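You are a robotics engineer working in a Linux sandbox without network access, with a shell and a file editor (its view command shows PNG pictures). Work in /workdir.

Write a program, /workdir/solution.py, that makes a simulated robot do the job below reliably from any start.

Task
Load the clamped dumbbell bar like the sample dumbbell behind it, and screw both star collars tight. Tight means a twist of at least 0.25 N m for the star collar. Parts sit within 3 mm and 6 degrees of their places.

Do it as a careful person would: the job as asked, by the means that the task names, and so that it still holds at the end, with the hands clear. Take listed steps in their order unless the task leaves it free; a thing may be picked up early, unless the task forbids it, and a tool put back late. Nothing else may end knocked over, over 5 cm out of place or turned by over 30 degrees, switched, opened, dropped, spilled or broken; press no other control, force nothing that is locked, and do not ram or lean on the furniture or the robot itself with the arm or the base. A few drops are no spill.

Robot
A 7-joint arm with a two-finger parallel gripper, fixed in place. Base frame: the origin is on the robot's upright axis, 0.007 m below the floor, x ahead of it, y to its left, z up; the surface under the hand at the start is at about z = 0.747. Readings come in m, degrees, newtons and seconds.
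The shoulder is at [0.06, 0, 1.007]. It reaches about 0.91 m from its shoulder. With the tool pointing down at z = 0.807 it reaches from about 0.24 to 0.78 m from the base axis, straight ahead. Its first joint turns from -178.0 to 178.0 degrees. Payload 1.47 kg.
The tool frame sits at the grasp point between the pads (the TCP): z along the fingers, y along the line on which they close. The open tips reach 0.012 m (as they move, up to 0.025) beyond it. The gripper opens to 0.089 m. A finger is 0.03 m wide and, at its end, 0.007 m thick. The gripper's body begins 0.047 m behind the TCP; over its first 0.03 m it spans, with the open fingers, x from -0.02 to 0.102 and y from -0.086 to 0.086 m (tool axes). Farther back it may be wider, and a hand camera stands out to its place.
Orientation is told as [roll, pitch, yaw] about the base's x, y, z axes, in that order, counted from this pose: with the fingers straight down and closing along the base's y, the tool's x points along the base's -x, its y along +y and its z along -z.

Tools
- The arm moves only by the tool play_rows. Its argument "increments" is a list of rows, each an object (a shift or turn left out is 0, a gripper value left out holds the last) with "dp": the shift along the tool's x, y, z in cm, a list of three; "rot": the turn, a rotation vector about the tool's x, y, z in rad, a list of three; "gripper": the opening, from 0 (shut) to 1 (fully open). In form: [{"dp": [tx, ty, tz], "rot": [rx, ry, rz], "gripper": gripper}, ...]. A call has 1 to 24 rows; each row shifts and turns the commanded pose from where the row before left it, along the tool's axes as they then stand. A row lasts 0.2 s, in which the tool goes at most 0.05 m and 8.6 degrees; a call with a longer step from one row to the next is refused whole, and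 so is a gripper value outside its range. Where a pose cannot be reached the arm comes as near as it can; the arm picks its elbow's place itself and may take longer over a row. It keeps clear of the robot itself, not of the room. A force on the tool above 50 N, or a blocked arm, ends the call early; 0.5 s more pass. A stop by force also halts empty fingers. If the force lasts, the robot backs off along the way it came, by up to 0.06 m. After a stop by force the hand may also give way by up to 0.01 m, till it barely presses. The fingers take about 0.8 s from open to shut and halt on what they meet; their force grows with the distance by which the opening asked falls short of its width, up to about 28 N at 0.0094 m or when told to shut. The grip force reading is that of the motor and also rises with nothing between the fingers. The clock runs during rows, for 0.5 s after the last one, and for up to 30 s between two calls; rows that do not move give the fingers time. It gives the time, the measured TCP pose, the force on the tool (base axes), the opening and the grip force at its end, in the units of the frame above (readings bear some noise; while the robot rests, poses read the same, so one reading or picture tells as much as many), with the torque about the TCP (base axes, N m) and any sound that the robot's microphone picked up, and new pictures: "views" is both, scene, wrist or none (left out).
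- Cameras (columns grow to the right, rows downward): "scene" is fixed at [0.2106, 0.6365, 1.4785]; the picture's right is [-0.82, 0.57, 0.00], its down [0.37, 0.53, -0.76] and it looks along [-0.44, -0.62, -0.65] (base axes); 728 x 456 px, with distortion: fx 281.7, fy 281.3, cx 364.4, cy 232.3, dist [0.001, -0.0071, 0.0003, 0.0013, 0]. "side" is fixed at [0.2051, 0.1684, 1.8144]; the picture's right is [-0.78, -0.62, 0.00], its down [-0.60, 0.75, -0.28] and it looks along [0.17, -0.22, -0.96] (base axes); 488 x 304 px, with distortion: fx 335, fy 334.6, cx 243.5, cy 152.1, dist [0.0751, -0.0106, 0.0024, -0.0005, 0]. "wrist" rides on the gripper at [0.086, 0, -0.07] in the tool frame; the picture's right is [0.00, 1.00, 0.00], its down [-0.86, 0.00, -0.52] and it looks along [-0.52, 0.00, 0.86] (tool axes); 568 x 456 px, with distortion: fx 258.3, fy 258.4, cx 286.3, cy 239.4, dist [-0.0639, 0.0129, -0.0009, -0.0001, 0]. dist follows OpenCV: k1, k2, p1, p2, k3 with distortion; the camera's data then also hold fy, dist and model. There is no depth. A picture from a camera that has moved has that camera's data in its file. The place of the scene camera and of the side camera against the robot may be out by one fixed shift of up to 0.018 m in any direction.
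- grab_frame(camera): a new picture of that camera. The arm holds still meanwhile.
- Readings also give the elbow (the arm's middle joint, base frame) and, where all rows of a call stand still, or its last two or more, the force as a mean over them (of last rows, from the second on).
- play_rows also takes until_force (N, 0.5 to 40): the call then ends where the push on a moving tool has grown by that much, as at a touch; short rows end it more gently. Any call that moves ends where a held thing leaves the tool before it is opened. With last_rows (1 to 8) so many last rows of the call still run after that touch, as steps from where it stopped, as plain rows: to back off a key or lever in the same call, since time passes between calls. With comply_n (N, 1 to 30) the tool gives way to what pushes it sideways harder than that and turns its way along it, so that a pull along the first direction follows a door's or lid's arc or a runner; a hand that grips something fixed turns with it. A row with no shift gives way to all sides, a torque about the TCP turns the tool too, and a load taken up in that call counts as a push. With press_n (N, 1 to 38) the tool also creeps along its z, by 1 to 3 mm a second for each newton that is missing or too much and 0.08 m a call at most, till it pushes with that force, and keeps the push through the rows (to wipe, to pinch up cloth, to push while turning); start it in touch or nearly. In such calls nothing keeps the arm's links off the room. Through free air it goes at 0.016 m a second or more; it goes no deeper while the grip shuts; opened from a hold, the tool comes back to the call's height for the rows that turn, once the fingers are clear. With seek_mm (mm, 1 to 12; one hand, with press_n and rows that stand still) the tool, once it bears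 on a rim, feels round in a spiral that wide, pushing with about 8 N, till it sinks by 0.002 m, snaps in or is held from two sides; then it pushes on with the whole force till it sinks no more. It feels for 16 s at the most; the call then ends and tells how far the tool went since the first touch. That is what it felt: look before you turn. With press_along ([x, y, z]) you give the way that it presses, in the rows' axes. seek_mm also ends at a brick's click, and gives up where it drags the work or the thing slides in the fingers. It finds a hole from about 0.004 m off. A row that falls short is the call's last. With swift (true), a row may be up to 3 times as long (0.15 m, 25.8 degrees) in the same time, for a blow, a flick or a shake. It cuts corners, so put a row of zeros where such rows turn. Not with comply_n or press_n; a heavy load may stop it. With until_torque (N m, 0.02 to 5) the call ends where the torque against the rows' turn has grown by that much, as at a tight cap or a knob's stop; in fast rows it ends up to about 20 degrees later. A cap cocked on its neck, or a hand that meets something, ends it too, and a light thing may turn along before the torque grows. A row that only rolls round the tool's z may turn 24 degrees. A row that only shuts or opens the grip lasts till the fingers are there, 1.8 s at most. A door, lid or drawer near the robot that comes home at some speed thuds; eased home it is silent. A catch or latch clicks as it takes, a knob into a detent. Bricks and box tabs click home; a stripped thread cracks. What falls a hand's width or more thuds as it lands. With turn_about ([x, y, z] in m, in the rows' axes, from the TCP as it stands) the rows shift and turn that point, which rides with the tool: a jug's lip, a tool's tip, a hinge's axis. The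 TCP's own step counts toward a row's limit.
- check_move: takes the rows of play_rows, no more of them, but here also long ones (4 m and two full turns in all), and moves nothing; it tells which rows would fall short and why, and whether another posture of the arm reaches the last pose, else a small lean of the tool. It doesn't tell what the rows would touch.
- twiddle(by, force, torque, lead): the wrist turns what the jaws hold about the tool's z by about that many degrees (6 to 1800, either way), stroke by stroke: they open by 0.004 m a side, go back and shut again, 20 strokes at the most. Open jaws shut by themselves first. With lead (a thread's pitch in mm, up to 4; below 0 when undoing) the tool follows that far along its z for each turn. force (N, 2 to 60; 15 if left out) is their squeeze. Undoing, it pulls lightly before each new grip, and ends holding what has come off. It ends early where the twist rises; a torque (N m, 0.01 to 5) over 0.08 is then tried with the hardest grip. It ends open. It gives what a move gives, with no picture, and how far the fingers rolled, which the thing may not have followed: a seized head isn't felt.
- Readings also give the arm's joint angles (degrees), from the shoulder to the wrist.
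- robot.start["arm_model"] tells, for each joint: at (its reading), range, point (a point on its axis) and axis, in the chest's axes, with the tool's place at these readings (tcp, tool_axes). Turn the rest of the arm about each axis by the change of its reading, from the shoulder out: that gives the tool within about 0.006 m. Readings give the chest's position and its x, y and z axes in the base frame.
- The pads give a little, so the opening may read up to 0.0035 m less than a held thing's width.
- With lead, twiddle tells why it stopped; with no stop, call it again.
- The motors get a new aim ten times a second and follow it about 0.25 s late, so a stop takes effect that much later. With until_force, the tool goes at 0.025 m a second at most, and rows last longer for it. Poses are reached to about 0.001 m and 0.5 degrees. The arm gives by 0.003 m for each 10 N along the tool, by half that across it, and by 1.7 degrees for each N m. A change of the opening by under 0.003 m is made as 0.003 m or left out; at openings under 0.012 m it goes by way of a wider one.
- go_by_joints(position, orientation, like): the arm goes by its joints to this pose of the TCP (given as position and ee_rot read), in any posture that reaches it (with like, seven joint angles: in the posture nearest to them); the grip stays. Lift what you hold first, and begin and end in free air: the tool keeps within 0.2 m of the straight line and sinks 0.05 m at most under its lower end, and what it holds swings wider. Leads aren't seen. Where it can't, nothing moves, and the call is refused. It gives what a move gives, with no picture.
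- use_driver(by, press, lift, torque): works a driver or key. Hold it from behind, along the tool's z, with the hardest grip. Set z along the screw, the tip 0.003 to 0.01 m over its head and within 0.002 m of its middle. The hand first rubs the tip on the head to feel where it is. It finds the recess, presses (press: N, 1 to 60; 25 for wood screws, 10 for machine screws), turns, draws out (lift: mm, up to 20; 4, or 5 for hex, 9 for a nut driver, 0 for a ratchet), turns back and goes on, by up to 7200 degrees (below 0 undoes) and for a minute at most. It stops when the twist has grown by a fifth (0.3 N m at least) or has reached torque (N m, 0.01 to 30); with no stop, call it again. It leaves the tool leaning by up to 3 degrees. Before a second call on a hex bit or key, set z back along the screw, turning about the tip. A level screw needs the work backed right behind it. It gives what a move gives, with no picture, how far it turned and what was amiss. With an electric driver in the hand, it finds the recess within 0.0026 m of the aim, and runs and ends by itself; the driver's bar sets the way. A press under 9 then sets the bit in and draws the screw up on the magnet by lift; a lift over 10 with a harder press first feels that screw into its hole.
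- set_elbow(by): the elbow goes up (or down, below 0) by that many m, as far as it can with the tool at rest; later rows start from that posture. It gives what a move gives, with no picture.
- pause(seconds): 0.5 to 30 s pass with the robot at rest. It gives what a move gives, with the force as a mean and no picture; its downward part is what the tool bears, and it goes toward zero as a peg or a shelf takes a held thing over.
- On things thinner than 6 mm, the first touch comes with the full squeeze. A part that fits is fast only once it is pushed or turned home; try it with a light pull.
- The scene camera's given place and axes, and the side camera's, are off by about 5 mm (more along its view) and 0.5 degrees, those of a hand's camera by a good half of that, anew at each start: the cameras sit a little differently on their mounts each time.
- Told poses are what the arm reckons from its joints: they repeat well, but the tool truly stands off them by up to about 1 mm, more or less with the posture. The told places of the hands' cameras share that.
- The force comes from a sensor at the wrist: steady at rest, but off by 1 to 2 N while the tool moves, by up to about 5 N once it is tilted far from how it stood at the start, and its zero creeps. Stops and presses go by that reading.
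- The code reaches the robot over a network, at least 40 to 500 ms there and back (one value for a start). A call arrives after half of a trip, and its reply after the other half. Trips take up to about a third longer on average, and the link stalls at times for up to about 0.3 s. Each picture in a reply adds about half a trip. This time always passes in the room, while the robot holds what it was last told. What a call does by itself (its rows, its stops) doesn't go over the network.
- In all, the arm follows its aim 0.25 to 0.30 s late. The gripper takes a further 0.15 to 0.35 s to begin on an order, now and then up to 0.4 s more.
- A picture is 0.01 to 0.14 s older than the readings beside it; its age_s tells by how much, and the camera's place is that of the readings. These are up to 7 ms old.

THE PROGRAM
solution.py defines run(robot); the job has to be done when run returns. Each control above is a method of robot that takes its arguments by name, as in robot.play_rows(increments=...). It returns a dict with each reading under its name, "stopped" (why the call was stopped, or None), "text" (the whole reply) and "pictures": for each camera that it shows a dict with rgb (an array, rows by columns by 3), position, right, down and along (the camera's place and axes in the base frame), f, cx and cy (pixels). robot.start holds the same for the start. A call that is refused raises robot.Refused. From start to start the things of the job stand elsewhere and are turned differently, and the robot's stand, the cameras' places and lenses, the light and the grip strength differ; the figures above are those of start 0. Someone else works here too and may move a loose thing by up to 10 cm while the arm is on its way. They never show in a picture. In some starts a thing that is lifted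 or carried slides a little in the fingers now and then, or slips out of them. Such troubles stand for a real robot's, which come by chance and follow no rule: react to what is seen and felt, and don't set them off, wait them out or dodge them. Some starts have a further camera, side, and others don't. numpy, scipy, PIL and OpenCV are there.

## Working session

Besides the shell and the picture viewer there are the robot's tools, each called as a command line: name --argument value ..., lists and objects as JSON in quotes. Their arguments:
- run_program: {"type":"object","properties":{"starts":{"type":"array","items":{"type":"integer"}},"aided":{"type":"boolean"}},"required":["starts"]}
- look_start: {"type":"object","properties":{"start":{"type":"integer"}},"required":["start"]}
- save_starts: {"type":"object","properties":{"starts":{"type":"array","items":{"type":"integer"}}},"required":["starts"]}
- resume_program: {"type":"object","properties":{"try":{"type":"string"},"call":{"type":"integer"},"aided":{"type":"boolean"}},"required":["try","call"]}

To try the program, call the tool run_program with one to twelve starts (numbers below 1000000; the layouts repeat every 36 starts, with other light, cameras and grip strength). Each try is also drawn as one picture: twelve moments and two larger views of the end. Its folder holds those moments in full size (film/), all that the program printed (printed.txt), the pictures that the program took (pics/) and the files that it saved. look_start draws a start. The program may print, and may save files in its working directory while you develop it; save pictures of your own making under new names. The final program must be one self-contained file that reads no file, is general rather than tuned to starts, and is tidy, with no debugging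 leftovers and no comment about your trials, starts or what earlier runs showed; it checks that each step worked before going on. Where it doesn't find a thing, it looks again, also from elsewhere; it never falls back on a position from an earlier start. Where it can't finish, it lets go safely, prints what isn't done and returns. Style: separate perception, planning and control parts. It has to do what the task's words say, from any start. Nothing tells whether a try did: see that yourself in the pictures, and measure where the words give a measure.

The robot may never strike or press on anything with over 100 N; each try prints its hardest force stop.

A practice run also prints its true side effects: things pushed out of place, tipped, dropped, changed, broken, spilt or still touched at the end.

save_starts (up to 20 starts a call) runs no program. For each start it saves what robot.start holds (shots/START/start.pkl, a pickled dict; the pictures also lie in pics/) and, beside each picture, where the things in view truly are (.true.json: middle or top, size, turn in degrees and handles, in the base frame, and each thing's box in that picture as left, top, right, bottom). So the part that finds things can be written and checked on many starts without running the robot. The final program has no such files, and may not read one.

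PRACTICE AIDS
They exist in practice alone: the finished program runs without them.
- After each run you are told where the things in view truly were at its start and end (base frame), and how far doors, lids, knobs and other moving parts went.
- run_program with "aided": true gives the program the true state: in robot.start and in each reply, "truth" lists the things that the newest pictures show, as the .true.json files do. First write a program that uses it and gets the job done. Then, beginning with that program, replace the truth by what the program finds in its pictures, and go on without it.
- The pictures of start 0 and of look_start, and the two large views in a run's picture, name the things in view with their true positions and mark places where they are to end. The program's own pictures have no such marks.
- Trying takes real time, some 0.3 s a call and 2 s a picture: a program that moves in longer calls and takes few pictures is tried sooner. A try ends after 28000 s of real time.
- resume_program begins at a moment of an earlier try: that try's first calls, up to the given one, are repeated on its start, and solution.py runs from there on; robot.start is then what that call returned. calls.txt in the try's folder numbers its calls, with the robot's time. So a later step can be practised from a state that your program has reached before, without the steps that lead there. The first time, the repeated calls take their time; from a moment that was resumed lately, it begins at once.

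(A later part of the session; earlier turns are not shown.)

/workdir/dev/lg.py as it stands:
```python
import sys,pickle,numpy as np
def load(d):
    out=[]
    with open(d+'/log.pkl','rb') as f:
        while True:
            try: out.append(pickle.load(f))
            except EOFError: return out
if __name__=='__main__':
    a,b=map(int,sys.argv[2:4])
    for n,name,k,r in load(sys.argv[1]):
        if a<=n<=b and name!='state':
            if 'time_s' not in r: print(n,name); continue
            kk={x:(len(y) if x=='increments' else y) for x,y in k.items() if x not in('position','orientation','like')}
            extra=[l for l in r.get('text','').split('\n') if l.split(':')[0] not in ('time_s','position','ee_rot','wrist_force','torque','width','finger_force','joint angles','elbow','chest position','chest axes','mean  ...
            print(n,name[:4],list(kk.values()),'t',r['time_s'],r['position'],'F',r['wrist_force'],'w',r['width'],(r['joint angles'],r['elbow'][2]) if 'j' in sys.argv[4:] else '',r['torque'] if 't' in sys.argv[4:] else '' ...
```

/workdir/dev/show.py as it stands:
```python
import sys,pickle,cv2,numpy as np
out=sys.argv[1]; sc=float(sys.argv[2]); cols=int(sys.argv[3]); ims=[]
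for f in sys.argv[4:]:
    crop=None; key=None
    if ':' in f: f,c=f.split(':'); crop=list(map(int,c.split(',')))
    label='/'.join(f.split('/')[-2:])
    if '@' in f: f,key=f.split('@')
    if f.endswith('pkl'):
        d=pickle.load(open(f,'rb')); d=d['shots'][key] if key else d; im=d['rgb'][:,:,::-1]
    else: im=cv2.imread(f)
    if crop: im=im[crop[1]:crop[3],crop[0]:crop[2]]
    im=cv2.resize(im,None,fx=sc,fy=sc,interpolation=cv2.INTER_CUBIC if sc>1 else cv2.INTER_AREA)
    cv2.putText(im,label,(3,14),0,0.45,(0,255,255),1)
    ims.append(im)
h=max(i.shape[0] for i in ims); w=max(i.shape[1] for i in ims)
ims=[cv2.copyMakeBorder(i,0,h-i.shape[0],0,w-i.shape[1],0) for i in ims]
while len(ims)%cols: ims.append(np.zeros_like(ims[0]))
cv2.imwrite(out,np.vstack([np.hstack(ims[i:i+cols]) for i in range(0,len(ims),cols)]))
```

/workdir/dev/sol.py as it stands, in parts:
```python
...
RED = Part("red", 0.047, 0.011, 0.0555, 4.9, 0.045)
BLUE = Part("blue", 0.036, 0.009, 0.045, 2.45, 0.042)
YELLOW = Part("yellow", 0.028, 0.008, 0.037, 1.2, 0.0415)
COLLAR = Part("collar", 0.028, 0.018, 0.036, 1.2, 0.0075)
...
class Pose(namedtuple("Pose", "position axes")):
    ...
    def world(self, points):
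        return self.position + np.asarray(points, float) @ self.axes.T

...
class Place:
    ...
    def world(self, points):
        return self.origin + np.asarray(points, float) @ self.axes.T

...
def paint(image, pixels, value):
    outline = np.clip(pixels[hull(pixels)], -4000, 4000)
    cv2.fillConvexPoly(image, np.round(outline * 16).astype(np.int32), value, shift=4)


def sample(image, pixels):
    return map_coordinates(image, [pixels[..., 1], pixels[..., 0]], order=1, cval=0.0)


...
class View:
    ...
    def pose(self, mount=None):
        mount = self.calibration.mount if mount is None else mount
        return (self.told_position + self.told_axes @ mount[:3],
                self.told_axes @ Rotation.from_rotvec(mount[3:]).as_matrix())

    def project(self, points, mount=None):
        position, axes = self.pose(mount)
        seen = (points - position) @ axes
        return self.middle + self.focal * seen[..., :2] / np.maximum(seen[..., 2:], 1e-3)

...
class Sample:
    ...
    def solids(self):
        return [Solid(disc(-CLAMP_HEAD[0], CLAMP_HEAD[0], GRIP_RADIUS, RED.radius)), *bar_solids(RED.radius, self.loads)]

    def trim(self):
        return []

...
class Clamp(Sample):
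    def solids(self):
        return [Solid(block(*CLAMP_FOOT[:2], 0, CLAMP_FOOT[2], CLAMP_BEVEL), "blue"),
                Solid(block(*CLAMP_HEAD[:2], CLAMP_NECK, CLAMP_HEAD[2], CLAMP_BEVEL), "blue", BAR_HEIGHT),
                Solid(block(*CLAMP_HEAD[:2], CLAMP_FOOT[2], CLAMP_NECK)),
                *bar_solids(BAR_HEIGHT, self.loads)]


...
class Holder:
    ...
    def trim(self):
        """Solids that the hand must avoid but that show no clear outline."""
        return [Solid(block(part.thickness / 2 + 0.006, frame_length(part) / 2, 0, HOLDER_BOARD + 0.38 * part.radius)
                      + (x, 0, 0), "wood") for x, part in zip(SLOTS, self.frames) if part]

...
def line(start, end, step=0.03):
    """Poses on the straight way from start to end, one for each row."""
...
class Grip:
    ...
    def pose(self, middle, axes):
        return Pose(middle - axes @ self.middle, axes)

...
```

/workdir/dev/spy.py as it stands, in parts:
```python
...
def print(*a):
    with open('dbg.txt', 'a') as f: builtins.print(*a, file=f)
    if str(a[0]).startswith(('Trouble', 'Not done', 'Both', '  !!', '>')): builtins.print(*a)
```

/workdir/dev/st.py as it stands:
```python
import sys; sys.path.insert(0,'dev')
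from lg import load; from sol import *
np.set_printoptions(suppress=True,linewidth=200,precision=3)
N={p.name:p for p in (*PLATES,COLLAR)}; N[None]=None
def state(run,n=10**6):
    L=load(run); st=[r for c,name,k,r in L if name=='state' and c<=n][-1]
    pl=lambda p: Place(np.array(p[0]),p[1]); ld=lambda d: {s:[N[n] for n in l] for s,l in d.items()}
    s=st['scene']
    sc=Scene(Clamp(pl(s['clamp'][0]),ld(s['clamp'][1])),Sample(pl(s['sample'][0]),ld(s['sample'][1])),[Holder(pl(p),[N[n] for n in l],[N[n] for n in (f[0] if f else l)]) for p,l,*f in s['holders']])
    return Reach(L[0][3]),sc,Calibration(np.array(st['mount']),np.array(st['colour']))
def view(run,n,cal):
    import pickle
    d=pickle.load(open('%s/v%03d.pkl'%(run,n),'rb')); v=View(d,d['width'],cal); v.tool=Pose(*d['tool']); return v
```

run_program --starts '[83,85,86,87,88,89,90,91,92,93,94,95]' --aided true

```text
start 83: the program ran to its end; ended at 628 s after 310 calls; force stops 0; side effects: db right is still touched; picture: runs/022_start83/film.png
truly, at the start (base frame, m): red weight plate middle [0.199, 0.362, 0.798], turned 62.0 degrees; red weight plate middle [0.083, 0.424, 0.798], turned 62.0 degrees; blue weight plate middle [0.277, 0.32, 0.787], turned 62.0 degrees; blue weight plate middle [0.122, 0.404, 0.787], turned 62.0 degrees; yellow weight plate middle [0.238, 0.341, 0.779], turned 62.0 degrees; red weight plate middle [0.374, 0.24, 0.798], turned 29.0 degrees; red weight plate middle [0.438, 0.125, 0.798], turned 29.0 degrees; blue weight plate middle [0.353, 0.279, 0.787], turned 29.0 degrees; blue weight plate middle [0.417, 0.164, 0.787], turned 29.0 degrees; yellow weight plate middle [0.459, 0.087, 0.779], turned 29.0 degrees; star collar middle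 [0.16, 0.383, 0.778], turned -28.0 degrees; star collar middle [0.395, 0.202, 0.778], turned -59.0 degrees; slotted plate holder middle [0.18, 0.372, 0.755], turned -28.0 degrees; slotted plate holder middle [0.406, 0.183, 0.755], turned -61.0 degrees
truly, at the end (base frame, m): red weight plate middle [0.199, 0.362, 0.798], turned 62.0 degrees; red weight plate middle [0.083, 0.424, 0.798], turned 62.0 degrees; blue weight plate middle [0.29, 0.485, 0.836], turned 52.0 degrees; blue weight plate middle [0.122, 0.404, 0.787], turned 62.0 degrees; yellow weight plate middle [0.284, 0.49, 0.836], turned -128.0 degrees; red weight plate middle [0.314, 0.466, 0.836], turned 52.0 degrees; red weight plate middle [0.305, 0.473, 0.836], turned 52.0 degrees; blue weight plate middle [0.297, 0.479, 0.836], turned 52.0 degrees; blue weight plate middle [0.417, 0.163, 0.787], turned 29.0 degrees; yellow weight plate middle [0.459, 0.087, 0.779], turned 29.0 degrees; star collar middle [0.16, 0.383, 0.778], turned -28.0 degrees; star collar middle [0.033, 0.099, 0.765], turned -155.0 degrees; slotted plate holder middle [0.406, 0.183, 0.755], turned -61.0 degrees; slotted plate holder middle [0.18, 0.372, 0.755], turned -28.0 degrees
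  !! call 182 t 382.1 stopped in row 14: the held thing left the tool; the commanded pose is now the measured one {'heard': 'thud'}
Trouble in putting on a collar part: the part has slipped out of the fingers.
Trouble in putting on a collar part: the fingers closed to 0 mm.
Trouble in putting on a collar part: there is no room to take up the fallen collar part.
Trouble in putting on a collar part: the fallen collar part is not to be seen.
Not done: the job stopped at putting on a collar part.

start 85: the program ran to its end; ended at 1496 s after 593 calls; force stops 0; side effects: none; picture: runs/022_start85/film.png
truly, at the start (base frame, m): red weight plate middle [0.286, 0.387, 0.804], turned 23.0 degrees; red weight plate middle [0.235, 0.508, 0.804], turned 23.0 degrees; blue weight plate middle [0.321, 0.306, 0.793], turned 23.0 degrees; blue weight plate middle [0.252, 0.468, 0.793], turned 23.0 degrees; yellow weight plate middle [0.304, 0.346, 0.785], turned 23.0 degrees; red weight plate middle [0.459, 0.199, 0.804], turned 29.0 degrees; red weight plate middle [0.522, 0.083, 0.804], turned 29.0 degrees; blue weight plate middle [0.437, 0.238, 0.793], turned 29.0 degrees; blue weight plate middle [0.501, 0.122, 0.793], turned 29.0 degrees; yellow weight plate middle [0.543, 0.044, 0.785], turned 29.0 degrees; star collar middle [0.269, 0.427, 0.784], turned -66.0 degrees; star collar middle [0.48, 0.16, 0.784], turned -60.0 degrees; slotted plate holder middle [0.49, 0.141, 0.761], turned -61.0 degrees; slotted plate holder middle [0.278, 0.407, 0.761], turned -67.0 degrees; sample dumbbell middle [0.527, 0.533, 0.795], turned -34.0 degrees
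truly, at the end (base frame, m): red weight plate middle [0.544, 0.305, 0.842], turned -146.0 degrees; red weight plate middle [0.55, 0.296, 0.842], turned -146.0 degrees; blue weight plate middle [0.561, 0.28, 0.842], turned -146.0 degrees; blue weight plate middle [0.556, 0.288, 0.842], turned -146.0 degrees; yellow weight plate middle [0.566, 0.273, 0.842], turned -146.0 degrees; red weight plate middle [0.459, 0.43, 0.842], turned 34.0 degrees; red weight plate middle [0.453, 0.439, 0.842], turned 34.0 degrees; blue weight plate middle [0.448, 0.447, 0.842], turned 34.0 degrees; blue weight plate middle [0.442, 0.455, 0.842], turned 34.0 degrees; yellow weight plate middle [0.438, 0.462, 0.842], turned 34.0 degrees; star collar middle [0.573, 0.262, 0.843], turned 34.0 degrees; star collar middle [0.431, 0.473, 0.843], turned -146.0 degrees; sample dumbbell middle [0.527, 0.533, 0.795], turned -34.0 degrees; slotted plate holder middle [0.278, 0.407, 0.761], turned -67.0 degrees; sample sign middle [0.781, 0.538, 0.829], turned -68.0 degrees; slotted plate holder middle [0.491, 0.142, 0.761], turned -63.0 degrees
  !! call 41 t 77.2 stopped in row 7: the held thing left the tool; the commanded pose is now the measured one {}
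Trouble in putting on a red part: the part has slipped out of the fingers.
Both ends are loaded like the sample and both collars are tight.

start 86: the program ran to its end; ended at 1291 s after 551 calls; force stops 0; side effects: none; picture: runs/022_start86/film.png
truly, at the start (base frame, m): red weight plate middle [0.274, 0.519, 0.792], turned 42.0 degrees; red weight plate middle [0.186, 0.617, 0.792], turned 42.0 degrees; blue weight plate middle [0.333, 0.454, 0.781], turned 42.0 degrees; blue weight plate middle [0.215, 0.584, 0.781], turned 42.0 degrees; yellow weight plate middle [0.303, 0.486, 0.773], turned 42.0 degrees; red weight plate middle [0.397, 0.296, 0.792], turned 27.0 degrees; red weight plate middle [0.456, 0.178, 0.792], turned 27.0 degrees; blue weight plate middle [0.377, 0.335, 0.781], turned 27.0 degrees; blue weight plate middle [0.436, 0.217, 0.781], turned 27.0 degrees; yellow weight plate middle [0.476, 0.138, 0.773], turned 27.0 degrees; star collar middle [0.245, 0.552, 0.772], turned -47.0 degrees; star collar middle [0.417, 0.256, 0.772], turned -62.0 degrees; slotted plate holder middle [0.427, 0.237, 0.749], turned -63.0 degrees
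truly, at the end (base frame, m): red weight plate middle [0.538, 0.34, 0.83], turned -143.0 degrees; red weight plate middle [0.442, 0.47, 0.83], turned -143.0 degrees; blue weight plate middle [0.55, 0.323, 0.83], turned 37.0 degrees; blue weight plate middle [0.43, 0.486, 0.83], turned -143.0 degrees; yellow weight plate middle [0.56, 0.309, 0.83], turned 37.0 degrees; red weight plate middle [0.544, 0.331, 0.83], turned 37.0 degrees; red weight plate middle [0.448, 0.461, 0.83], turned 37.0 degrees; blue weight plate middle [0.555, 0.316, 0.83], turned 37.0 degrees; blue weight plate middle [0.435, 0.478, 0.83], turned 37.0 degrees; yellow weight plate middle [0.425, 0.492, 0.83], turned 37.0 degrees; star collar middle [0.568, 0.299, 0.831], turned 37.0 degrees; star collar middle [0.417, 0.503, 0.831], turned -143.0 degrees; slotted plate holder middle [0.427, 0.237, 0.749], turned -63.0 degrees; sample dumbbell middle [0.617, 0.524, 0.783], turned -49.0 degrees; sample sign middle [0.789, 0.589, 0.817], turned -53.0 degrees
Both ends are loaded like the sample and both collars are tight.

start 87: the program ran to its end; ended at 1362 s after 526 calls; force stops 0; side effects: none; picture: runs/022_start87/film.png
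truly, at the start (base frame, m): red weight plate middle [0.361, 0.216, 0.794], turned -16.0 degrees; red weight plate middle [0.396, 0.343, 0.794], turned -16.0 degrees; blue weight plate middle [0.337, 0.131, 0.783], turned -16.0 degrees; blue weight plate middle [0.385, 0.3, 0.783], turned -16.0 degrees; yellow weight plate middle [0.349, 0.173, 0.776], turned -16.0 degrees; red weight plate middle [0.413, -0.097, 0.794], turned 1.0 degrees; red weight plate middle [0.416, -0.229, 0.794], turned 1.0 degrees; blue weight plate middle [0.411, -0.053, 0.783], turned 1.0 degrees; blue weight plate middle [0.415, -0.185, 0.783], turned 1.0 degrees; yellow weight plate middle [0.417, -0.273, 0.776], turned 1.0 degrees; star collar middle [0.373, 0.258, 0.775], turned -105.0 degrees; star collar middle [0.414, -0.141, 0.775], turned -87.0 degrees; slotted plate holder middle [0.367, 0.237, 0.751], turned -106.0 degrees
truly, at the end (base frame, m): red weight plate middle [0.556, 0.003, 0.833], turned -173.0 degrees; red weight plate middle [0.558, -0.008, 0.833], turned -173.0 degrees; blue weight plate middle [0.56, -0.027, 0.833], turned -173.0 degrees; blue weight plate middle [0.559, -0.018, 0.833], turned -173.0 degrees; yellow weight plate middle [0.561, -0.035, 0.833], turned -173.0 degrees; red weight plate middle [0.539, 0.153, 0.833], turned 7.0 degrees; red weight plate middle [0.538, 0.164, 0.833], turned -173.0 degrees; blue weight plate middle [0.536, 0.174, 0.833], turned 7.0 degrees; blue weight plate middle [0.535, 0.183, 0.833], turned -173.0 degrees; yellow weight plate middle [0.534, 0.191, 0.833], turned -173.0 degrees; star collar middle [0.562, -0.048, 0.834], turned 7.0 degrees; star collar middle [0.533, 0.204, 0.834], turned -173.0 degrees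; slotted plate holder middle [0.367, 0.237, 0.751], turned -106.0 degrees; sample dumbbell middle [0.717, 0.117, 0.786], turned -73.0 degrees; sample sign middle [0.869, 0.149, 0.82], turned -84.0 degrees; slotted plate holder middle [0.414, -0.163, 0.751], turned -89.0 degrees
Both ends are loaded like the sample and both collars are tight.

start 88: the program ran to its end; ended at 1370 s after 531 calls; force stops 0; side effects: none; picture: runs/022_start88/film.png
truly, at the start (base frame, m): red weight plate middle [0.334, 0.493, 0.794], turned 14.0 degrees; red weight plate middle [0.303, 0.621, 0.794], turned 14.0 degrees; blue weight plate middle [0.355, 0.408, 0.783], turned 14.0 degrees; blue weight plate middle [0.313, 0.579, 0.783], turned 14.0 degrees; yellow weight plate middle [0.344, 0.45, 0.775], turned 14.0 degrees; red weight plate middle [0.503, 0.21, 0.794], turned 14.0 degrees; red weight plate middle [0.535, 0.082, 0.794], turned 14.0 degrees; blue weight plate middle [0.493, 0.252, 0.783], turned 14.0 degrees; blue weight plate middle [0.524, 0.124, 0.783], turned 14.0 degrees; yellow weight plate middle [0.545, 0.039, 0.775], turned 14.0 degrees; star collar middle [0.324, 0.536, 0.774], turned -76.0 degrees; star collar middle [0.514, 0.167, 0.774], turned -75.0 degrees; slotted plate holder middle [0.519, 0.146, 0.751], turned -76.0 degrees; slotted plate holder middle [0.329, 0.514, 0.751], turned -76.0 degrees; sample dumbbell middle [0.571, 0.564, 0.785], turned -38.0 degrees
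truly, at the end (base frame, m): red weight plate middle [0.545, 0.327, 0.832], turned -147.0 degrees; red weight plate middle [0.551, 0.317, 0.832], turned -147.0 degrees; blue weight plate middle [0.557, 0.309, 0.832], turned -147.0 degrees; blue weight plate middle [0.562, 0.302, 0.832], turned -147.0 degrees; yellow weight plate middle [0.566, 0.295, 0.832], turned -147.0 degrees; red weight plate middle [0.462, 0.452, 0.832], turned 33.0 degrees; red weight plate middle [0.456, 0.462, 0.832], turned 33.0 degrees; blue weight plate middle [0.45, 0.47, 0.832], turned 33.0 degrees; blue weight plate middle [0.445, 0.478, 0.832], turned 33.0 degrees; yellow weight plate middle [0.441, 0.485, 0.832], turned 33.0 degrees; star collar middle [0.573, 0.284, 0.833], turned 33.0 degrees; star collar middle [0.434, 0.496, 0.833], turned -147.0 degrees; slotted plate holder middle [0.329, 0.514, 0.751], turned -76.0 degrees; sample dumbbell middle [0.571, 0.564, 0.785], turned -38.0 degrees; sample sign middle [0.77, 0.593, 0.819], turned -54.0 degrees; slotted plate holder middle [0.519, 0.146, 0.751], turned -76.0 degrees
Both ends are loaded like the sample and both collars are tight.

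start 89: the program ran to its end; ended at 1855 s after 720 calls; force stops 0; side effects: none; picture: runs/022_start89/film.png
truly, at the start (base frame, m): red weight plate middle [0.209, 0.595, 0.791], turned 57.0 degrees; red weight plate middle [0.098, 0.667, 0.791], turned 57.0 degrees; blue weight plate middle [0.282, 0.547, 0.78], turned 57.0 degrees; blue weight plate middle [0.135, 0.643, 0.78], turned 57.0 degrees; yellow weight plate middle [0.246, 0.571, 0.772], turned 57.0 degrees; red weight plate middle [0.563, 0.346, 0.791], turned 40.0 degrees; red weight plate middle [0.648, 0.245, 0.791], turned 40.0 degrees; blue weight plate middle [0.535, 0.38, 0.78], turned 40.0 degrees; blue weight plate middle [0.62, 0.279, 0.78], turned 40.0 degrees; yellow weight plate middle [0.676, 0.211, 0.772], turned 40.0 degrees; star collar middle [0.172, 0.619, 0.771], turned -32.0 degrees; star collar middle [0.591, 0.313, 0.771], turned -49.0 degrees; slotted plate holder middle [0.606, 0.296, 0.748], turned -50.0 degrees
truly, at the end (base frame, m): red weight plate middle [0.483, 0.442, 0.829], turned 48.0 degrees; red weight plate middle [0.492, 0.435, 0.829], turned 48.0 degrees; blue weight plate middle [0.349, 0.563, 0.829], turned -132.0 degrees; blue weight plate middle [0.499, 0.428, 0.829], turned 48.0 degrees; yellow weight plate middle [0.512, 0.416, 0.829], turned 48.0 degrees; red weight plate middle [0.371, 0.543, 0.829], turned 48.0 degrees; red weight plate middle [0.362, 0.55, 0.829], turned 48.0 degrees; blue weight plate middle [0.506, 0.422, 0.829], turned -132.0 degrees; blue weight plate middle [0.355, 0.557, 0.829], turned 48.0 degrees; yellow weight plate middle [0.342, 0.568, 0.829], turned 48.0 degrees; star collar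 middle [0.522, 0.408, 0.831], turned 48.0 degrees; star collar middle [0.332, 0.577, 0.831], turned 48.0 degrees; sample dumbbell middle [0.433, 0.671, 0.783], turned -24.0 degrees; slotted plate holder middle [0.182, 0.59, 0.748], turned -33.0 degrees; sample sign middle [0.688, 0.712, 0.816], turned -40.0 degrees
  !! call 60 t 126.7 stopped in row 7: the held thing left the tool; the commanded pose is now the measured one {}
Trouble in putting on a red part: the part has slipped out of the fingers.
  !! call 221 t 527.8 stopped in row 9: the held thing left the tool; the commanded pose is now the measured one {}
Trouble in putting on a collar part: the part has slipped out of the fingers.
  !! call 301 t 735.2 stopped in row 13: the held thing left the tool; the commanded pose is now the measured one {}
Trouble in putting on a red part: a holder does not slide.
Both ends are loaded like the sample and both collars are tight.

start 90: the program ran to its end; ended at 1255 s after 576 calls; force stops 0; side effects: none; picture: runs/022_start90/film.png
truly, at the start (base frame, m): red weight plate middle [0.2, 0.457, 0.796], turned 24.0 degrees; red weight plate middle [0.147, 0.578, 0.796], turned 24.0 degrees; blue weight plate middle [0.235, 0.376, 0.785], turned 24.0 degrees; blue weight plate middle [0.165, 0.538, 0.785], turned 24.0 degrees; yellow weight plate middle [0.218, 0.417, 0.778], turned 24.0 degrees; red weight plate middle [0.394, 0.263, 0.796], turned 56.0 degrees; red weight plate middle [0.504, 0.19, 0.796], turned 56.0 degrees; blue weight plate middle [0.358, 0.287, 0.785], turned 56.0 degrees; blue weight plate middle [0.468, 0.214, 0.785], turned 56.0 degrees; yellow weight plate middle [0.541, 0.166, 0.778], turned 56.0 degrees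; star collar middle [0.183, 0.497, 0.777], turned -66.0 degrees; star collar middle [0.431, 0.239, 0.777], turned -32.0 degrees; slotted plate holder middle [0.191, 0.477, 0.753], turned -66.0 degrees
truly, at the end (base frame, m): red weight plate middle [0.482, 0.334, 0.835], turned -137.0 degrees; red weight plate middle [0.49, 0.325, 0.835], turned -137.0 degrees; blue weight plate middle [0.497, 0.318, 0.835], turned -137.0 degrees; blue weight plate middle [0.503, 0.312, 0.835], turned -137.0 degrees; yellow weight plate middle [0.218, 0.417, 0.778], turned 24.0 degrees; red weight plate middle [0.38, 0.445, 0.835], turned 43.0 degrees; red weight plate middle [0.373, 0.453, 0.835], turned -137.0 degrees; blue weight plate middle [0.36, 0.467, 0.835], turned 43.0 degrees; blue weight plate middle [0.366, 0.46, 0.835], turned -137.0 degrees; yellow weight plate middle [0.354, 0.473, 0.835], turned -137.0 degrees; star collar middle [0.517, 0.296, 0.836], turned 43.0 degrees; star collar middle [0.334, 0.495, 0.836], turned 43.0 degrees; slotted plate holder middle [0.449, 0.226, 0.753], turned -34.0 degrees; sample dumbbell middle [0.484, 0.563, 0.788], turned -42.0 degrees; sample sign middle [0.632, 0.658, 0.822], turned -43.0 degrees; slotted plate holder middle [0.191, 0.477, 0.753], turned -66.0 degrees
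Trouble in finding the things: the sample's plates can't be made out.
Trouble in tightening a collar: the collar binds 8 mm off its place.
Trouble in tightening a collar: the collar binds 8 mm off its place.
Trouble in tightening a collar: the collar binds 8 mm off its place.
Trouble in tightening a collar: the collar binds 8 mm off its place.
Not done: the job stopped at tightening a collar.

start 91: the program ran to its end; ended at 1281 s after 541 calls; force stops 0; side effects: none; picture: runs/022_start91/film.png
truly, at the start (base frame, m): red weight plate middle [0.238, 0.507, 0.796], turned 13.0 degrees; red weight plate middle [0.207, 0.636, 0.796], turned 13.0 degrees; blue weight plate middle [0.258, 0.422, 0.785], turned 13.0 degrees; blue weight plate middle [0.217, 0.593, 0.785], turned 13.0 degrees; yellow weight plate middle [0.248, 0.465, 0.777], turned 13.0 degrees; red weight plate middle [0.324, 0.294, 0.796], turned 17.0 degrees; red weight plate middle [0.363, 0.167, 0.796], turned 17.0 degrees; blue weight plate middle [0.311, 0.336, 0.785], turned 17.0 degrees; blue weight plate middle [0.35, 0.209, 0.785], turned 17.0 degrees; yellow weight plate middle [0.376, 0.125, 0.777], turned 17.0 degrees; star collar middle [0.228, 0.55, 0.776], turned -76.0 degrees; star collar middle [0.337, 0.251, 0.776], turned -71.0 degrees; slotted plate holder middle [0.233, 0.529, 0.753], turned -77.0 degrees
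truly, at the end (base frame, m): red weight plate middle [0.463, 0.347, 0.834], turned -146.0 degrees; red weight plate middle [0.469, 0.338, 0.834], turned -146.0 degrees; blue weight plate middle [0.474, 0.329, 0.834], turned -146.0 degrees; blue weight plate middle [0.363, 0.498, 0.834], turned -146.0 degrees; yellow weight plate middle [0.484, 0.315, 0.834], turned -146.0 degrees; red weight plate middle [0.379, 0.473, 0.834], turned -146.0 degrees; red weight plate middle [0.373, 0.482, 0.834], turned 34.0 degrees; blue weight plate middle [0.479, 0.322, 0.834], turned -146.0 degrees; blue weight plate middle [0.367, 0.49, 0.834], turned 34.0 degrees; yellow weight plate middle [0.358, 0.504, 0.834], turned 34.0 degrees; star collar middle [0.491, 0.304, 0.835], turned 34.0 degrees; star collar middle [0.351, 0.515, 0.835], turned -146.0 degrees; slotted plate holder middle [0.343, 0.23, 0.753], turned -73.0 degrees; sample dumbbell middle [0.546, 0.528, 0.787], turned -78.0 degrees; sample sign middle [0.706, 0.62, 0.821], turned -56.0 degrees; slotted plate holder middle [0.233, 0.529, 0.753], turned -77.0 degrees
Both ends are loaded like the sample and both collars are tight.

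start 92: the program ran to its end; ended at 1427 s after 708 calls; force stops 1, the hardest at 50 N; side effects: none; picture: runs/022_start92/film.png
truly, at the start (base frame, m): red weight plate middle [0.242, 0.479, 0.798], turned 48.0 degrees; red weight plate middle [0.144, 0.567, 0.798], turned 48.0 degrees; blue weight plate middle [0.308, 0.42, 0.787], turned 48.0 degrees; blue weight plate middle [0.177, 0.538, 0.787], turned 48.0 degrees; yellow weight plate middle [0.275, 0.449, 0.779], turned 48.0 degrees; red weight plate middle [0.413, 0.214, 0.798], turned 58.0 degrees; red weight plate middle [0.526, 0.145, 0.798], turned 58.0 degrees; blue weight plate middle [0.376, 0.237, 0.787], turned 58.0 degrees; blue weight plate middle [0.488, 0.168, 0.787], turned 58.0 degrees; yellow weight plate middle [0.563, 0.122, 0.779], turned 58.0 degrees; star collar middle [0.21, 0.508, 0.779], turned -41.0 degrees; star collar middle [0.451, 0.191, 0.779], turned -30.0 degrees
truly, at the end (base frame, m): red weight plate middle [0.454, 0.325, 0.837], turned 42.0 degrees; red weight plate middle [0.462, 0.317, 0.837], turned -138.0 degrees; blue weight plate middle [0.469, 0.31, 0.837], turned -138.0 degrees; blue weight plate middle [0.475, 0.303, 0.837], turned -138.0 degrees; yellow weight plate middle [0.48, 0.296, 0.837], turned 42.0 degrees; red weight plate middle [0.353, 0.437, 0.837], turned -138.0 degrees; red weight plate middle [0.346, 0.445, 0.837], turned -138.0 degrees; blue weight plate middle [0.339, 0.453, 0.837], turned -138.0 degrees; blue weight plate middle [0.333, 0.459, 0.837], turned -138.0 degrees; yellow weight plate middle [0.563, 0.121, 0.779], turned 58.0 degrees; star collar middle [0.501, 0.274, 0.838], turned -138.0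 degrees; star collar middle [0.451, 0.191, 0.779], turned 143.0 degrees; slotted plate holder middle [0.47, 0.18, 0.755], turned -32.0 degrees; sample dumbbell middle [0.583, 0.381, 0.79], turned -43.0 degrees; slotted plate holder middle [0.226, 0.493, 0.755], turned -42.0 degrees
Trouble in putting on a yellow part: the part does not go onto the bar.
Trouble in putting on a yellow part: the fingers closed to 0 mm.
Trouble in putting on a yellow part: the part does not go onto the bar.
Trouble in putting on a yellow part: the fingers closed to 0 mm.
Not done: the job stopped at putting on a yellow part.

start 93: the program ran to its end; ended at 1559 s after 604 calls; force stops 1, the hardest at 50 N; side effects: none; picture: runs/022_start93/film.png
truly, at the start (base frame, m): red weight plate middle [0.214, 0.441, 0.797], turned 51.0 degrees; red weight plate middle [0.111, 0.524, 0.797], turned 51.0 degrees; blue weight plate middle [0.282, 0.385, 0.786], turned 51.0 degrees; blue weight plate middle [0.146, 0.496, 0.786], turned 51.0 degrees; yellow weight plate middle [0.248, 0.413, 0.778], turned 51.0 degrees; red weight plate middle [0.435, 0.3, 0.797], turned 72.0 degrees; red weight plate middle [0.56, 0.26, 0.797], turned 72.0 degrees; blue weight plate middle [0.393, 0.314, 0.786], turned 72.0 degrees; blue weight plate middle [0.518, 0.273, 0.786], turned 72.0 degrees; yellow weight plate middle [0.602, 0.246, 0.778], turned 72.0 degrees; star collar middle [0.18, 0.468, 0.777], turned -38.0 degrees; star collar middle [0.477, 0.287, 0.777], turned -16.0 degrees; slotted plate holder middle [0.197, 0.455, 0.754], turned -39.0 degrees
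truly, at the end (base frame, m): red weight plate middle [0.468, 0.497, 0.835], turned 55.0 degrees; red weight plate middle [0.477, 0.491, 0.835], turned -125.0 degrees; blue weight plate middle [0.493, 0.479, 0.835], turned 55.0 degrees; blue weight plate middle [0.485, 0.485, 0.835], turned -125.0 degrees; yellow weight plate middle [0.312, 0.605, 0.835], turned 55.0 degrees; red weight plate middle [0.344, 0.583, 0.835], turned -125.0 degrees; red weight plate middle [0.335, 0.589, 0.835], turned -125.0 degrees; blue weight plate middle [0.327, 0.595, 0.835], turned -125.0 degrees; blue weight plate middle [0.319, 0.6, 0.835], turned -125.0 degrees; yellow weight plate middle [0.5, 0.475, 0.835], turned -125.0 degrees; star collar middle [0.51, 0.467, 0.836], turned 55.0 degrees; star collar middle [0.302, 0.612, 0.836], turned -125.0 degrees; slotted plate holder middle [0.197, 0.455, 0.754], turned -39.0 degrees; sample dumbbell middle [0.528, 0.6, 0.788], turned -58.0 degrees; sample sign middle [0.56, 0.84, 0.822], turned -25.0 degrees; slotted plate holder middle [0.498, 0.28, 0.754], turned -18.0 degrees
Both ends are loaded like the sample and both collars are tight.

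start 94: the program ran to its end; ended at 1246 s after 534 calls; force stops 0; side effects: none; picture: runs/022_start94/film.png
truly, at the start (base frame, m): red weight plate middle [0.086, 0.6, 0.787], turned 40.0 degrees; red weight plate middle [0.001, 0.701, 0.787], turned 40.0 degrees; blue weight plate middle [0.142, 0.533, 0.776], turned 40.0 degrees; blue weight plate middle [0.029, 0.667, 0.776], turned 40.0 degrees; yellow weight plate middle [0.114, 0.567, 0.768], turned 40.0 degrees; red weight plate middle [0.318, 0.369, 0.787], turned 54.0 degrees; red weight plate middle [0.426, 0.292, 0.787], turned 54.0 degrees; blue weight plate middle [0.283, 0.395, 0.776], turned 54.0 degrees; blue weight plate middle [0.39, 0.317, 0.776], turned 54.0 degrees; yellow weight plate middle [0.461, 0.266, 0.768], turned 54.0 degrees; star collar middle [0.057, 0.634, 0.767], turned -49.0 degrees; star collar middle [0.354, 0.343, 0.767], turned -34.0 degrees; slotted plate holder middle [0.372, 0.33, 0.744], turned -36.0 degrees
truly, at the end (base frame, m): red weight plate middle [0.386, 0.524, 0.825], turned -126.0 degrees; red weight plate middle [0.395, 0.517, 0.825], turned 54.0 degrees; blue weight plate middle [0.403, 0.512, 0.825], turned -126.0 degrees; blue weight plate middle [0.41, 0.506, 0.825], turned -126.0 degrees; yellow weight plate middle [0.114, 0.567, 0.768], turned 40.0 degrees; red weight plate middle [0.264, 0.613, 0.825], turned 54.0 degrees; red weight plate middle [0.255, 0.619, 0.825], turned 54.0 degrees; blue weight plate middle [0.247, 0.625, 0.825], turned 54.0 degrees; blue weight plate middle [0.24, 0.631, 0.825], turned 54.0 degrees; yellow weight plate middle [0.461, 0.266, 0.768], turned 54.0 degrees; star collar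 middle [0.442, 0.483, 0.826], turned -126.0 degrees; star collar middle [0.222, 0.644, 0.826], turned -126.0 degrees; slotted plate holder middle [0.071, 0.617, 0.744], turned -50.0 degrees; sample dumbbell middle [0.523, 0.616, 0.778], turned -54.0 degrees; slotted plate holder middle [0.372, 0.33, 0.744], turned -36.0 degrees; sample sign middle [0.61, 0.79, 0.812], turned -41.0 degrees
Trouble in tightening a collar: the collar binds 8 mm off its place.
Trouble in tightening a collar: the collar binds 8 mm off its place.
Trouble in tightening a collar: the collar binds 8 mm off its place.
Trouble in tightening a collar: the collar binds 8 mm off its place.
Not done: the job stopped at tightening a collar.

start 95: the program ran to its end; ended at 1040 s after 456 calls; force stops 1, the hardest at 50 N; side effects: none; picture: runs/022_start95/film.png
truly, at the start (base frame, m): red weight plate middle [0.225, 0.42, 0.795], turned 43.0 degrees; red weight plate middle [0.135, 0.516, 0.795], turned 43.0 degrees; blue weight plate middle [0.285, 0.356, 0.785], turned 43.0 degrees; blue weight plate middle [0.165, 0.484, 0.785], turned 43.0 degrees; yellow weight plate middle [0.255, 0.388, 0.777], turned 43.0 degrees; red weight plate middle [0.398, 0.189, 0.795], turned 53.0 degrees; red weight plate middle [0.504, 0.11, 0.795], turned 53.0 degrees; blue weight plate middle [0.363, 0.215, 0.785], turned 53.0 degrees; blue weight plate middle [0.469, 0.136, 0.785], turned 53.0 degrees; yellow weight plate middle [0.54, 0.084, 0.777], turned 53.0 degrees; star collar middle [0.195, 0.452, 0.776], turned -46.0 degrees; star collar middle [0.434, 0.163, 0.776], turned -35.0 degrees; slotted plate holder middle [0.451, 0.149, 0.753], turned -37.0 degrees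; sample dumbbell middle [0.599, 0.35, 0.787], turned -54.0 degrees; slotted plate holder middle [0.21, 0.436, 0.753], turned -47.0 degrees
truly, at the end (base frame, m): red weight plate middle [0.486, 0.286, 0.834], turned -143.0 degrees; red weight plate middle [0.388, 0.414, 0.834], turned -143.0 degrees; blue weight plate middle [0.499, 0.269, 0.834], turned 37.0 degrees; blue weight plate middle [0.376, 0.43, 0.834], turned -143.0 degrees; yellow weight plate middle [0.509, 0.255, 0.834], turned 37.0 degrees; red weight plate middle [0.493, 0.277, 0.834], turned -143.0 degrees; red weight plate middle [0.394, 0.406, 0.834], turned -143.0 degrees; blue weight plate middle [0.504, 0.262, 0.834], turned 37.0 degrees; blue weight plate middle [0.381, 0.422, 0.834], turned -143.0 degrees; yellow weight plate middle [0.371, 0.436, 0.834], turned -143.0 degrees; star collar middle [0.528, 0.231, 0.835], turned -143.0 degrees; star collar middle [0.468, 0.15, 0.77], turned 173.0 degrees; slotted plate holder middle [0.451, 0.15, 0.753], turned -37.0 degrees; sample dumbbell middle [0.599, 0.35, 0.787], turned -54.0 degrees; slotted plate holder middle [0.21, 0.436, 0.753], turned -47.0 degrees; sample sign middle [0.774, 0.454, 0.821], turned -55.0 degrees
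  !! call 357 t 807.1 stopped in row 11: the held thing left the tool; the commanded pose is now the measured one {}
Trouble in putting on a collar part: the part has slipped out of the fingers.
Trouble in putting on a collar part: the hand met something on its way down.
Trouble in putting on a collar part: the hand met something on its way down.
Trouble in putting on a collar part: the hand met something on its way down.
Not done: the job stopped at putting on a collar part.
```

```bash
cd /workdir; cp -r src tmp/src_022; for s in 90 94; do echo "#### $s"; grep -E "^(load|survey|holder|overview)" runs/022_start$s/dbg.txt; grep -n -A400 "tightening" runs/022_start$s/dbg.txt | grep -v "^.*    twist" | awk 'NR<4 || /short|Trouble/ {print p; print} {p=$0}' | head -12; done
```

```text
#### 90
overview 60 0.66
overview 46 0.63
load -1 ['red', 'red', 'blue', 'blue']
load 1 ['red', 'red', 'blue', 'blue', 'yellow']
load -1 None
load 1 ['red', 'red', 'blue', 'blue', 'yellow']
load -1 None
load 1 ['red', 'red', 'blue', 'blue', 'yellow']
overview 30 0.66
overview 45 0.62
load -1 ['red', 'red', 'blue', 'blue']
load 1 ['red', 'red', 'blue', 'blue', 'yellow']
load -1 None
load 1 ['red', 'red', 'blue', 'blue', 'yellow']
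load -1 ['red', 'red', 'blue', 'blue']
holder ['blue', 'yellow', 'red', 'collar', 'blue', 'red']
holder ['yellow', 'red', 'blue', 'collar', 'red', 'blue']
survey [0.98 0.93 0.96 0.96]

91:== t=808 call 385 tightening a collar (-1,)
91:== t=808 call 385 tightening a collar (-1,)
92-  stroke w=50.1 lean 36 left 23.9 twist 0.01 [-1.  -2.1  0.1] 4.6
92-  stroke w=50.1 lean 36 left 23.9 twist 0.01 [-1.  -2.1  0.1] 4.6
93-  stroke w=50.1 lean 36 left 23.0 twist -0.02 [0.3 2.4 0. ] 6.0
115-  stroke w=51.9 lean -14 left 8.3 twist 1.08 [-0.1  4.  -6. ] 18.2
116-  short 7.7
116-  short 7.7
117:Trouble in tightening a collar: the collar binds 8 mm off its place.
127-  stroke w=50.4 lean -18 left 7.8 twist 1.09 [ 0.6  6.1 -4.2] 9.2
128-  short 7.8
#### 94
overview 30 0.41
overview 58 0.54
load -1 ['red', 'red', 'blue', 'blue']
load 1 ['red', 'red', 'blue', 'blue']
holder ['yellow', 'red', 'blue', 'collar', 'red', 'blue']
holder ['blue', 'yellow', 'red', 'collar', 'blue', 'red']
survey [0.98 0.91 0.95 0.96]

71:== t=719 call 313 tightening a collar (1,)
71:== t=719 call 313 tightening a collar (1,)
72-  stroke w=49.9 lean 40 left 24.7 twist 0.04 [1.3 0.9 0.2] -31.6
72-  stroke w=49.9 lean 40 left 24.7 twist 0.04 [1.3 0.9 0.2] -31.6
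73-  stroke w=49.9 lean 40 left 23.9 twist 0.01 [-0.1  1.7  0. ] -29.4
98-  stroke w=53.8 lean 7 left 9.2 twist 0.79 [ 2.  -4.1 -0.2] 17.9
99-  short 8.4
99-  short 8.4
100:Trouble in tightening a collar: the collar binds 8 mm off its place.
111-  stroke w=50.3 lean -4 left 8.3 twist 0.55 [ 3.9 -9.1 -4.4] 2.7
112-  short 8.3
```

```bash
cd /workdir && ls runs/022_start94/v0*.pkl runs/022_start90/v0*.pkl | sed 's/runs.022_start//' | tr '\n' ' '; ls runs/022_start94/film
```

```text
90/v004.pkl 90/v007.pkl 90/v011.pkl 90/v013.pkl 90/v015.pkl 90/v017.pkl 90/v019.pkl 90/v021.pkl 90/v023.pkl 90/v025.pkl 90/v027.pkl 90/v031.pkl 90/v033.pkl 90/v037.pkl 90/v040.pkl 90/v044.pkl 90/v046.pkl 90/v048.pkl 90/v050.pkl 90/v052.pkl 90/v054.pkl 90/v056.pkl 90/v060.pkl 90/v062.pkl 90/v064.pkl 90/v068.pkl 90/v072.pkl 90/v074.pkl 90/v079.pkl 90/v086.pkl 94/v004.pkl 94/v007.pkl 94/v009.pkl 94/v013.pkl 94/v015.pkl 94/v019.pkl 94/v021.pkl 94/v023.pkl 94/v025.pkl 94/v027.pkl 94/v031.pkl 94/v036.pkl 94/v041.pkl 94/v049.pkl 94/v067.pkl 94/v072.pkl 94/v080.pkl 94/v098.pkl 00_0s.png
01_39s.png
02_100s.png
03_143s.png
04_204s.png
05_287s.png
06_446s.png
07_620s.png
08_764s.png
09_894s.png
10_1106s.png
11_1246s.png
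```

```bash
cd /workdir && python dev/show.py tmp/a.png 2 3 $(for f in 90/v021 90/v023 90/v025 90/v031 94/v021 94/v023; do echo runs/022_start$f.pkl:184,120,384,280; done); grep -h "^load" runs/022_start*/dbg.txt runs/019_start*/dbg.txt | cut -d'[' -f2 | sort | uniq -c
```

```text
     45 'red', 'red', 'blue', 'blue', 'yellow']
      5 'red', 'red', 'blue', 'blue']
      7 load -1 None
```

View /workdir/tmp/a.png

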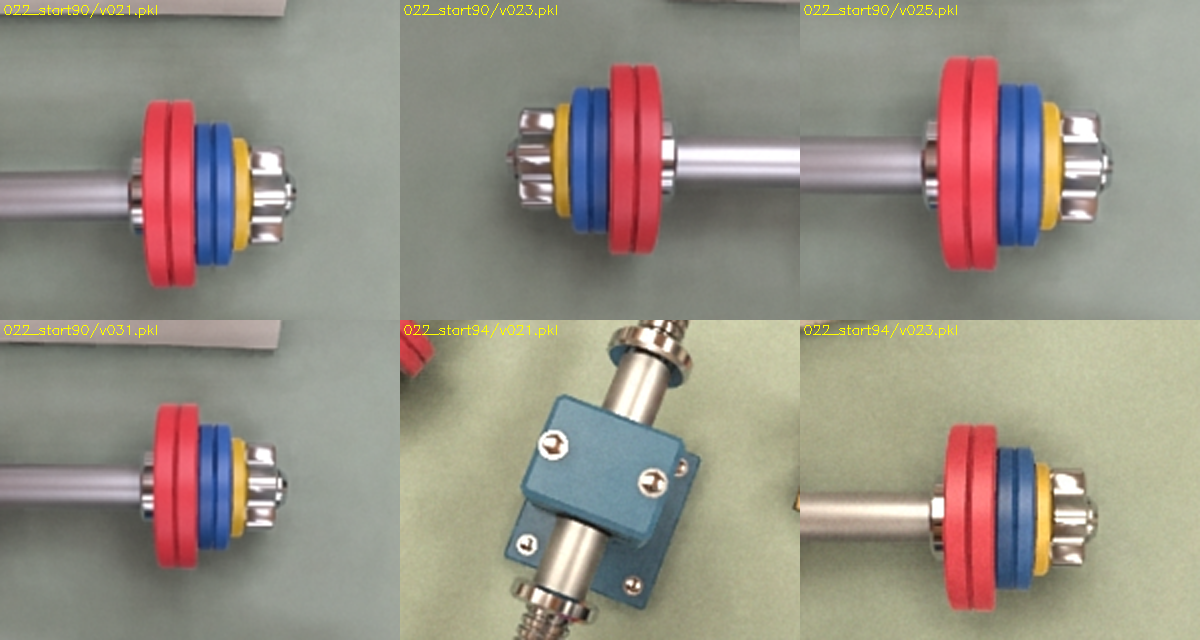

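```bash
cd /workdir && cat > dev/t10.py <<'EOF'
from st import *
import glob,pickle,os
out={}
for R in sorted(glob.glob('runs/019_*')+glob.glob('runs/022_*')+glob.glob('runs/014_*')+sys.argv[1:]):
    L=load(R); S=[(c,r) for c,name,k,r in L if name=='state' and r['scene']]
    if not S: continue
    n=S[0][0]; reach,sc,cal=state(R,n)
    if R[-2:] in('90','94'): sc.sample.loads={s:[RED,RED,BLUE,BLUE,YELLOW,COLLAR] for s in(-1,1)}
    ns=[c for c,name,k,r in L if name=='grab_frame' and c<=n][-9:]
    D={}
    for c in ns:
        v=view(R,c,cal); cam=v.pose()[0]; pieces=[]
        for t in sc.things:
            for s in t.solids()+t.trim():
                w=t.place.world(s.corners)
                if ((w-cam)@v.pose()[1][:,2]).min()>0.02: pieces.append(((np.ptp(s.corners[:,2])<0.012)+np.linalg.norm(w.mean(0)-cam),type(t).__name__[0]+str(s.colour),v.project(w)))
        pieces.sort(key=lambda p:-p[0]); own=np.zeros(v.clear.shape,np.uint8)
        for i,p in enumerate(pieces,1): paint(own,p[2],i)
        rgb=cv2.GaussianBlur(v.rgb,(0,0),0.7)/cal.table_colour
        for i,p in enumerate(pieces,1):
            m=cv2.erode(((own==i)*v.clear).astype(np.uint8),np.ones((5,5),np.uint8))>0
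            if m.sum()>20: D.setdefault(p[1],[]).append(rgb[m][::max(1,m.sum()//200)])
    out[R]=({k:np.vstack(x) for k,x in D.items()},cal.table_colour)
pickle.dump(out,open('tmp/colours.pkl','wb'))
EOF
dev/py dev/t10.py; cat > dev/t11.py <<'EOF'
import pickle,numpy as np,cv2
O=pickle.load(open('tmp/colours.pkl','rb'))
im=np.full((700,900,3),255,np.uint8)
C={'Hred':(0,0,255),'Sred':(120,0,200),'Hyellow':(0,200,220),'Syellow':(0,200,0),'Hblue':(255,0,0),'Sblue':(255,0,150),'Cblue':(160,120,0),'Hwood':(40,70,120)}
P=lambda x,y:(int(350+800*x),int(400-800*y))
for g in np.arange(-0.4,0.7,0.1):
    cv2.line(im,P(g,-1),P(g,1),(200,200,200)); cv2.line(im,P(-1,g),P(1,g),(200,200,200)); cv2.putText(im,'%.1f'%g,P(g,-0.36),0,.4,0); cv2.putText(im,'%.1f'%g,P(-0.42,g),0,.4,0)
med=[]
for R,(D,tc) in O.items():
    for k,c in C.items():
        if k not in D: continue
        r,g,b=D[k].T; t=r+g+b+25; x,y=(r-g)/t,(g-b)/t
        for i in np.random.choice(len(x),300): cv2.circle(im,P(x[i],y[i]),0,c)
        med.append((P(np.median(x),np.median(y)),c,R[-2:],k))
for p,c,s,k in med:
    cv2.circle(im,p,3,c,-1); cv2.circle(im,p,3,0)
    if k=='Syellow': cv2.putText(im,s,p,0,.35,0)
cv2.imwrite('tmp/a.png',im); print(len(O))
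EOF
python dev/t11.py
```

```text
26
```

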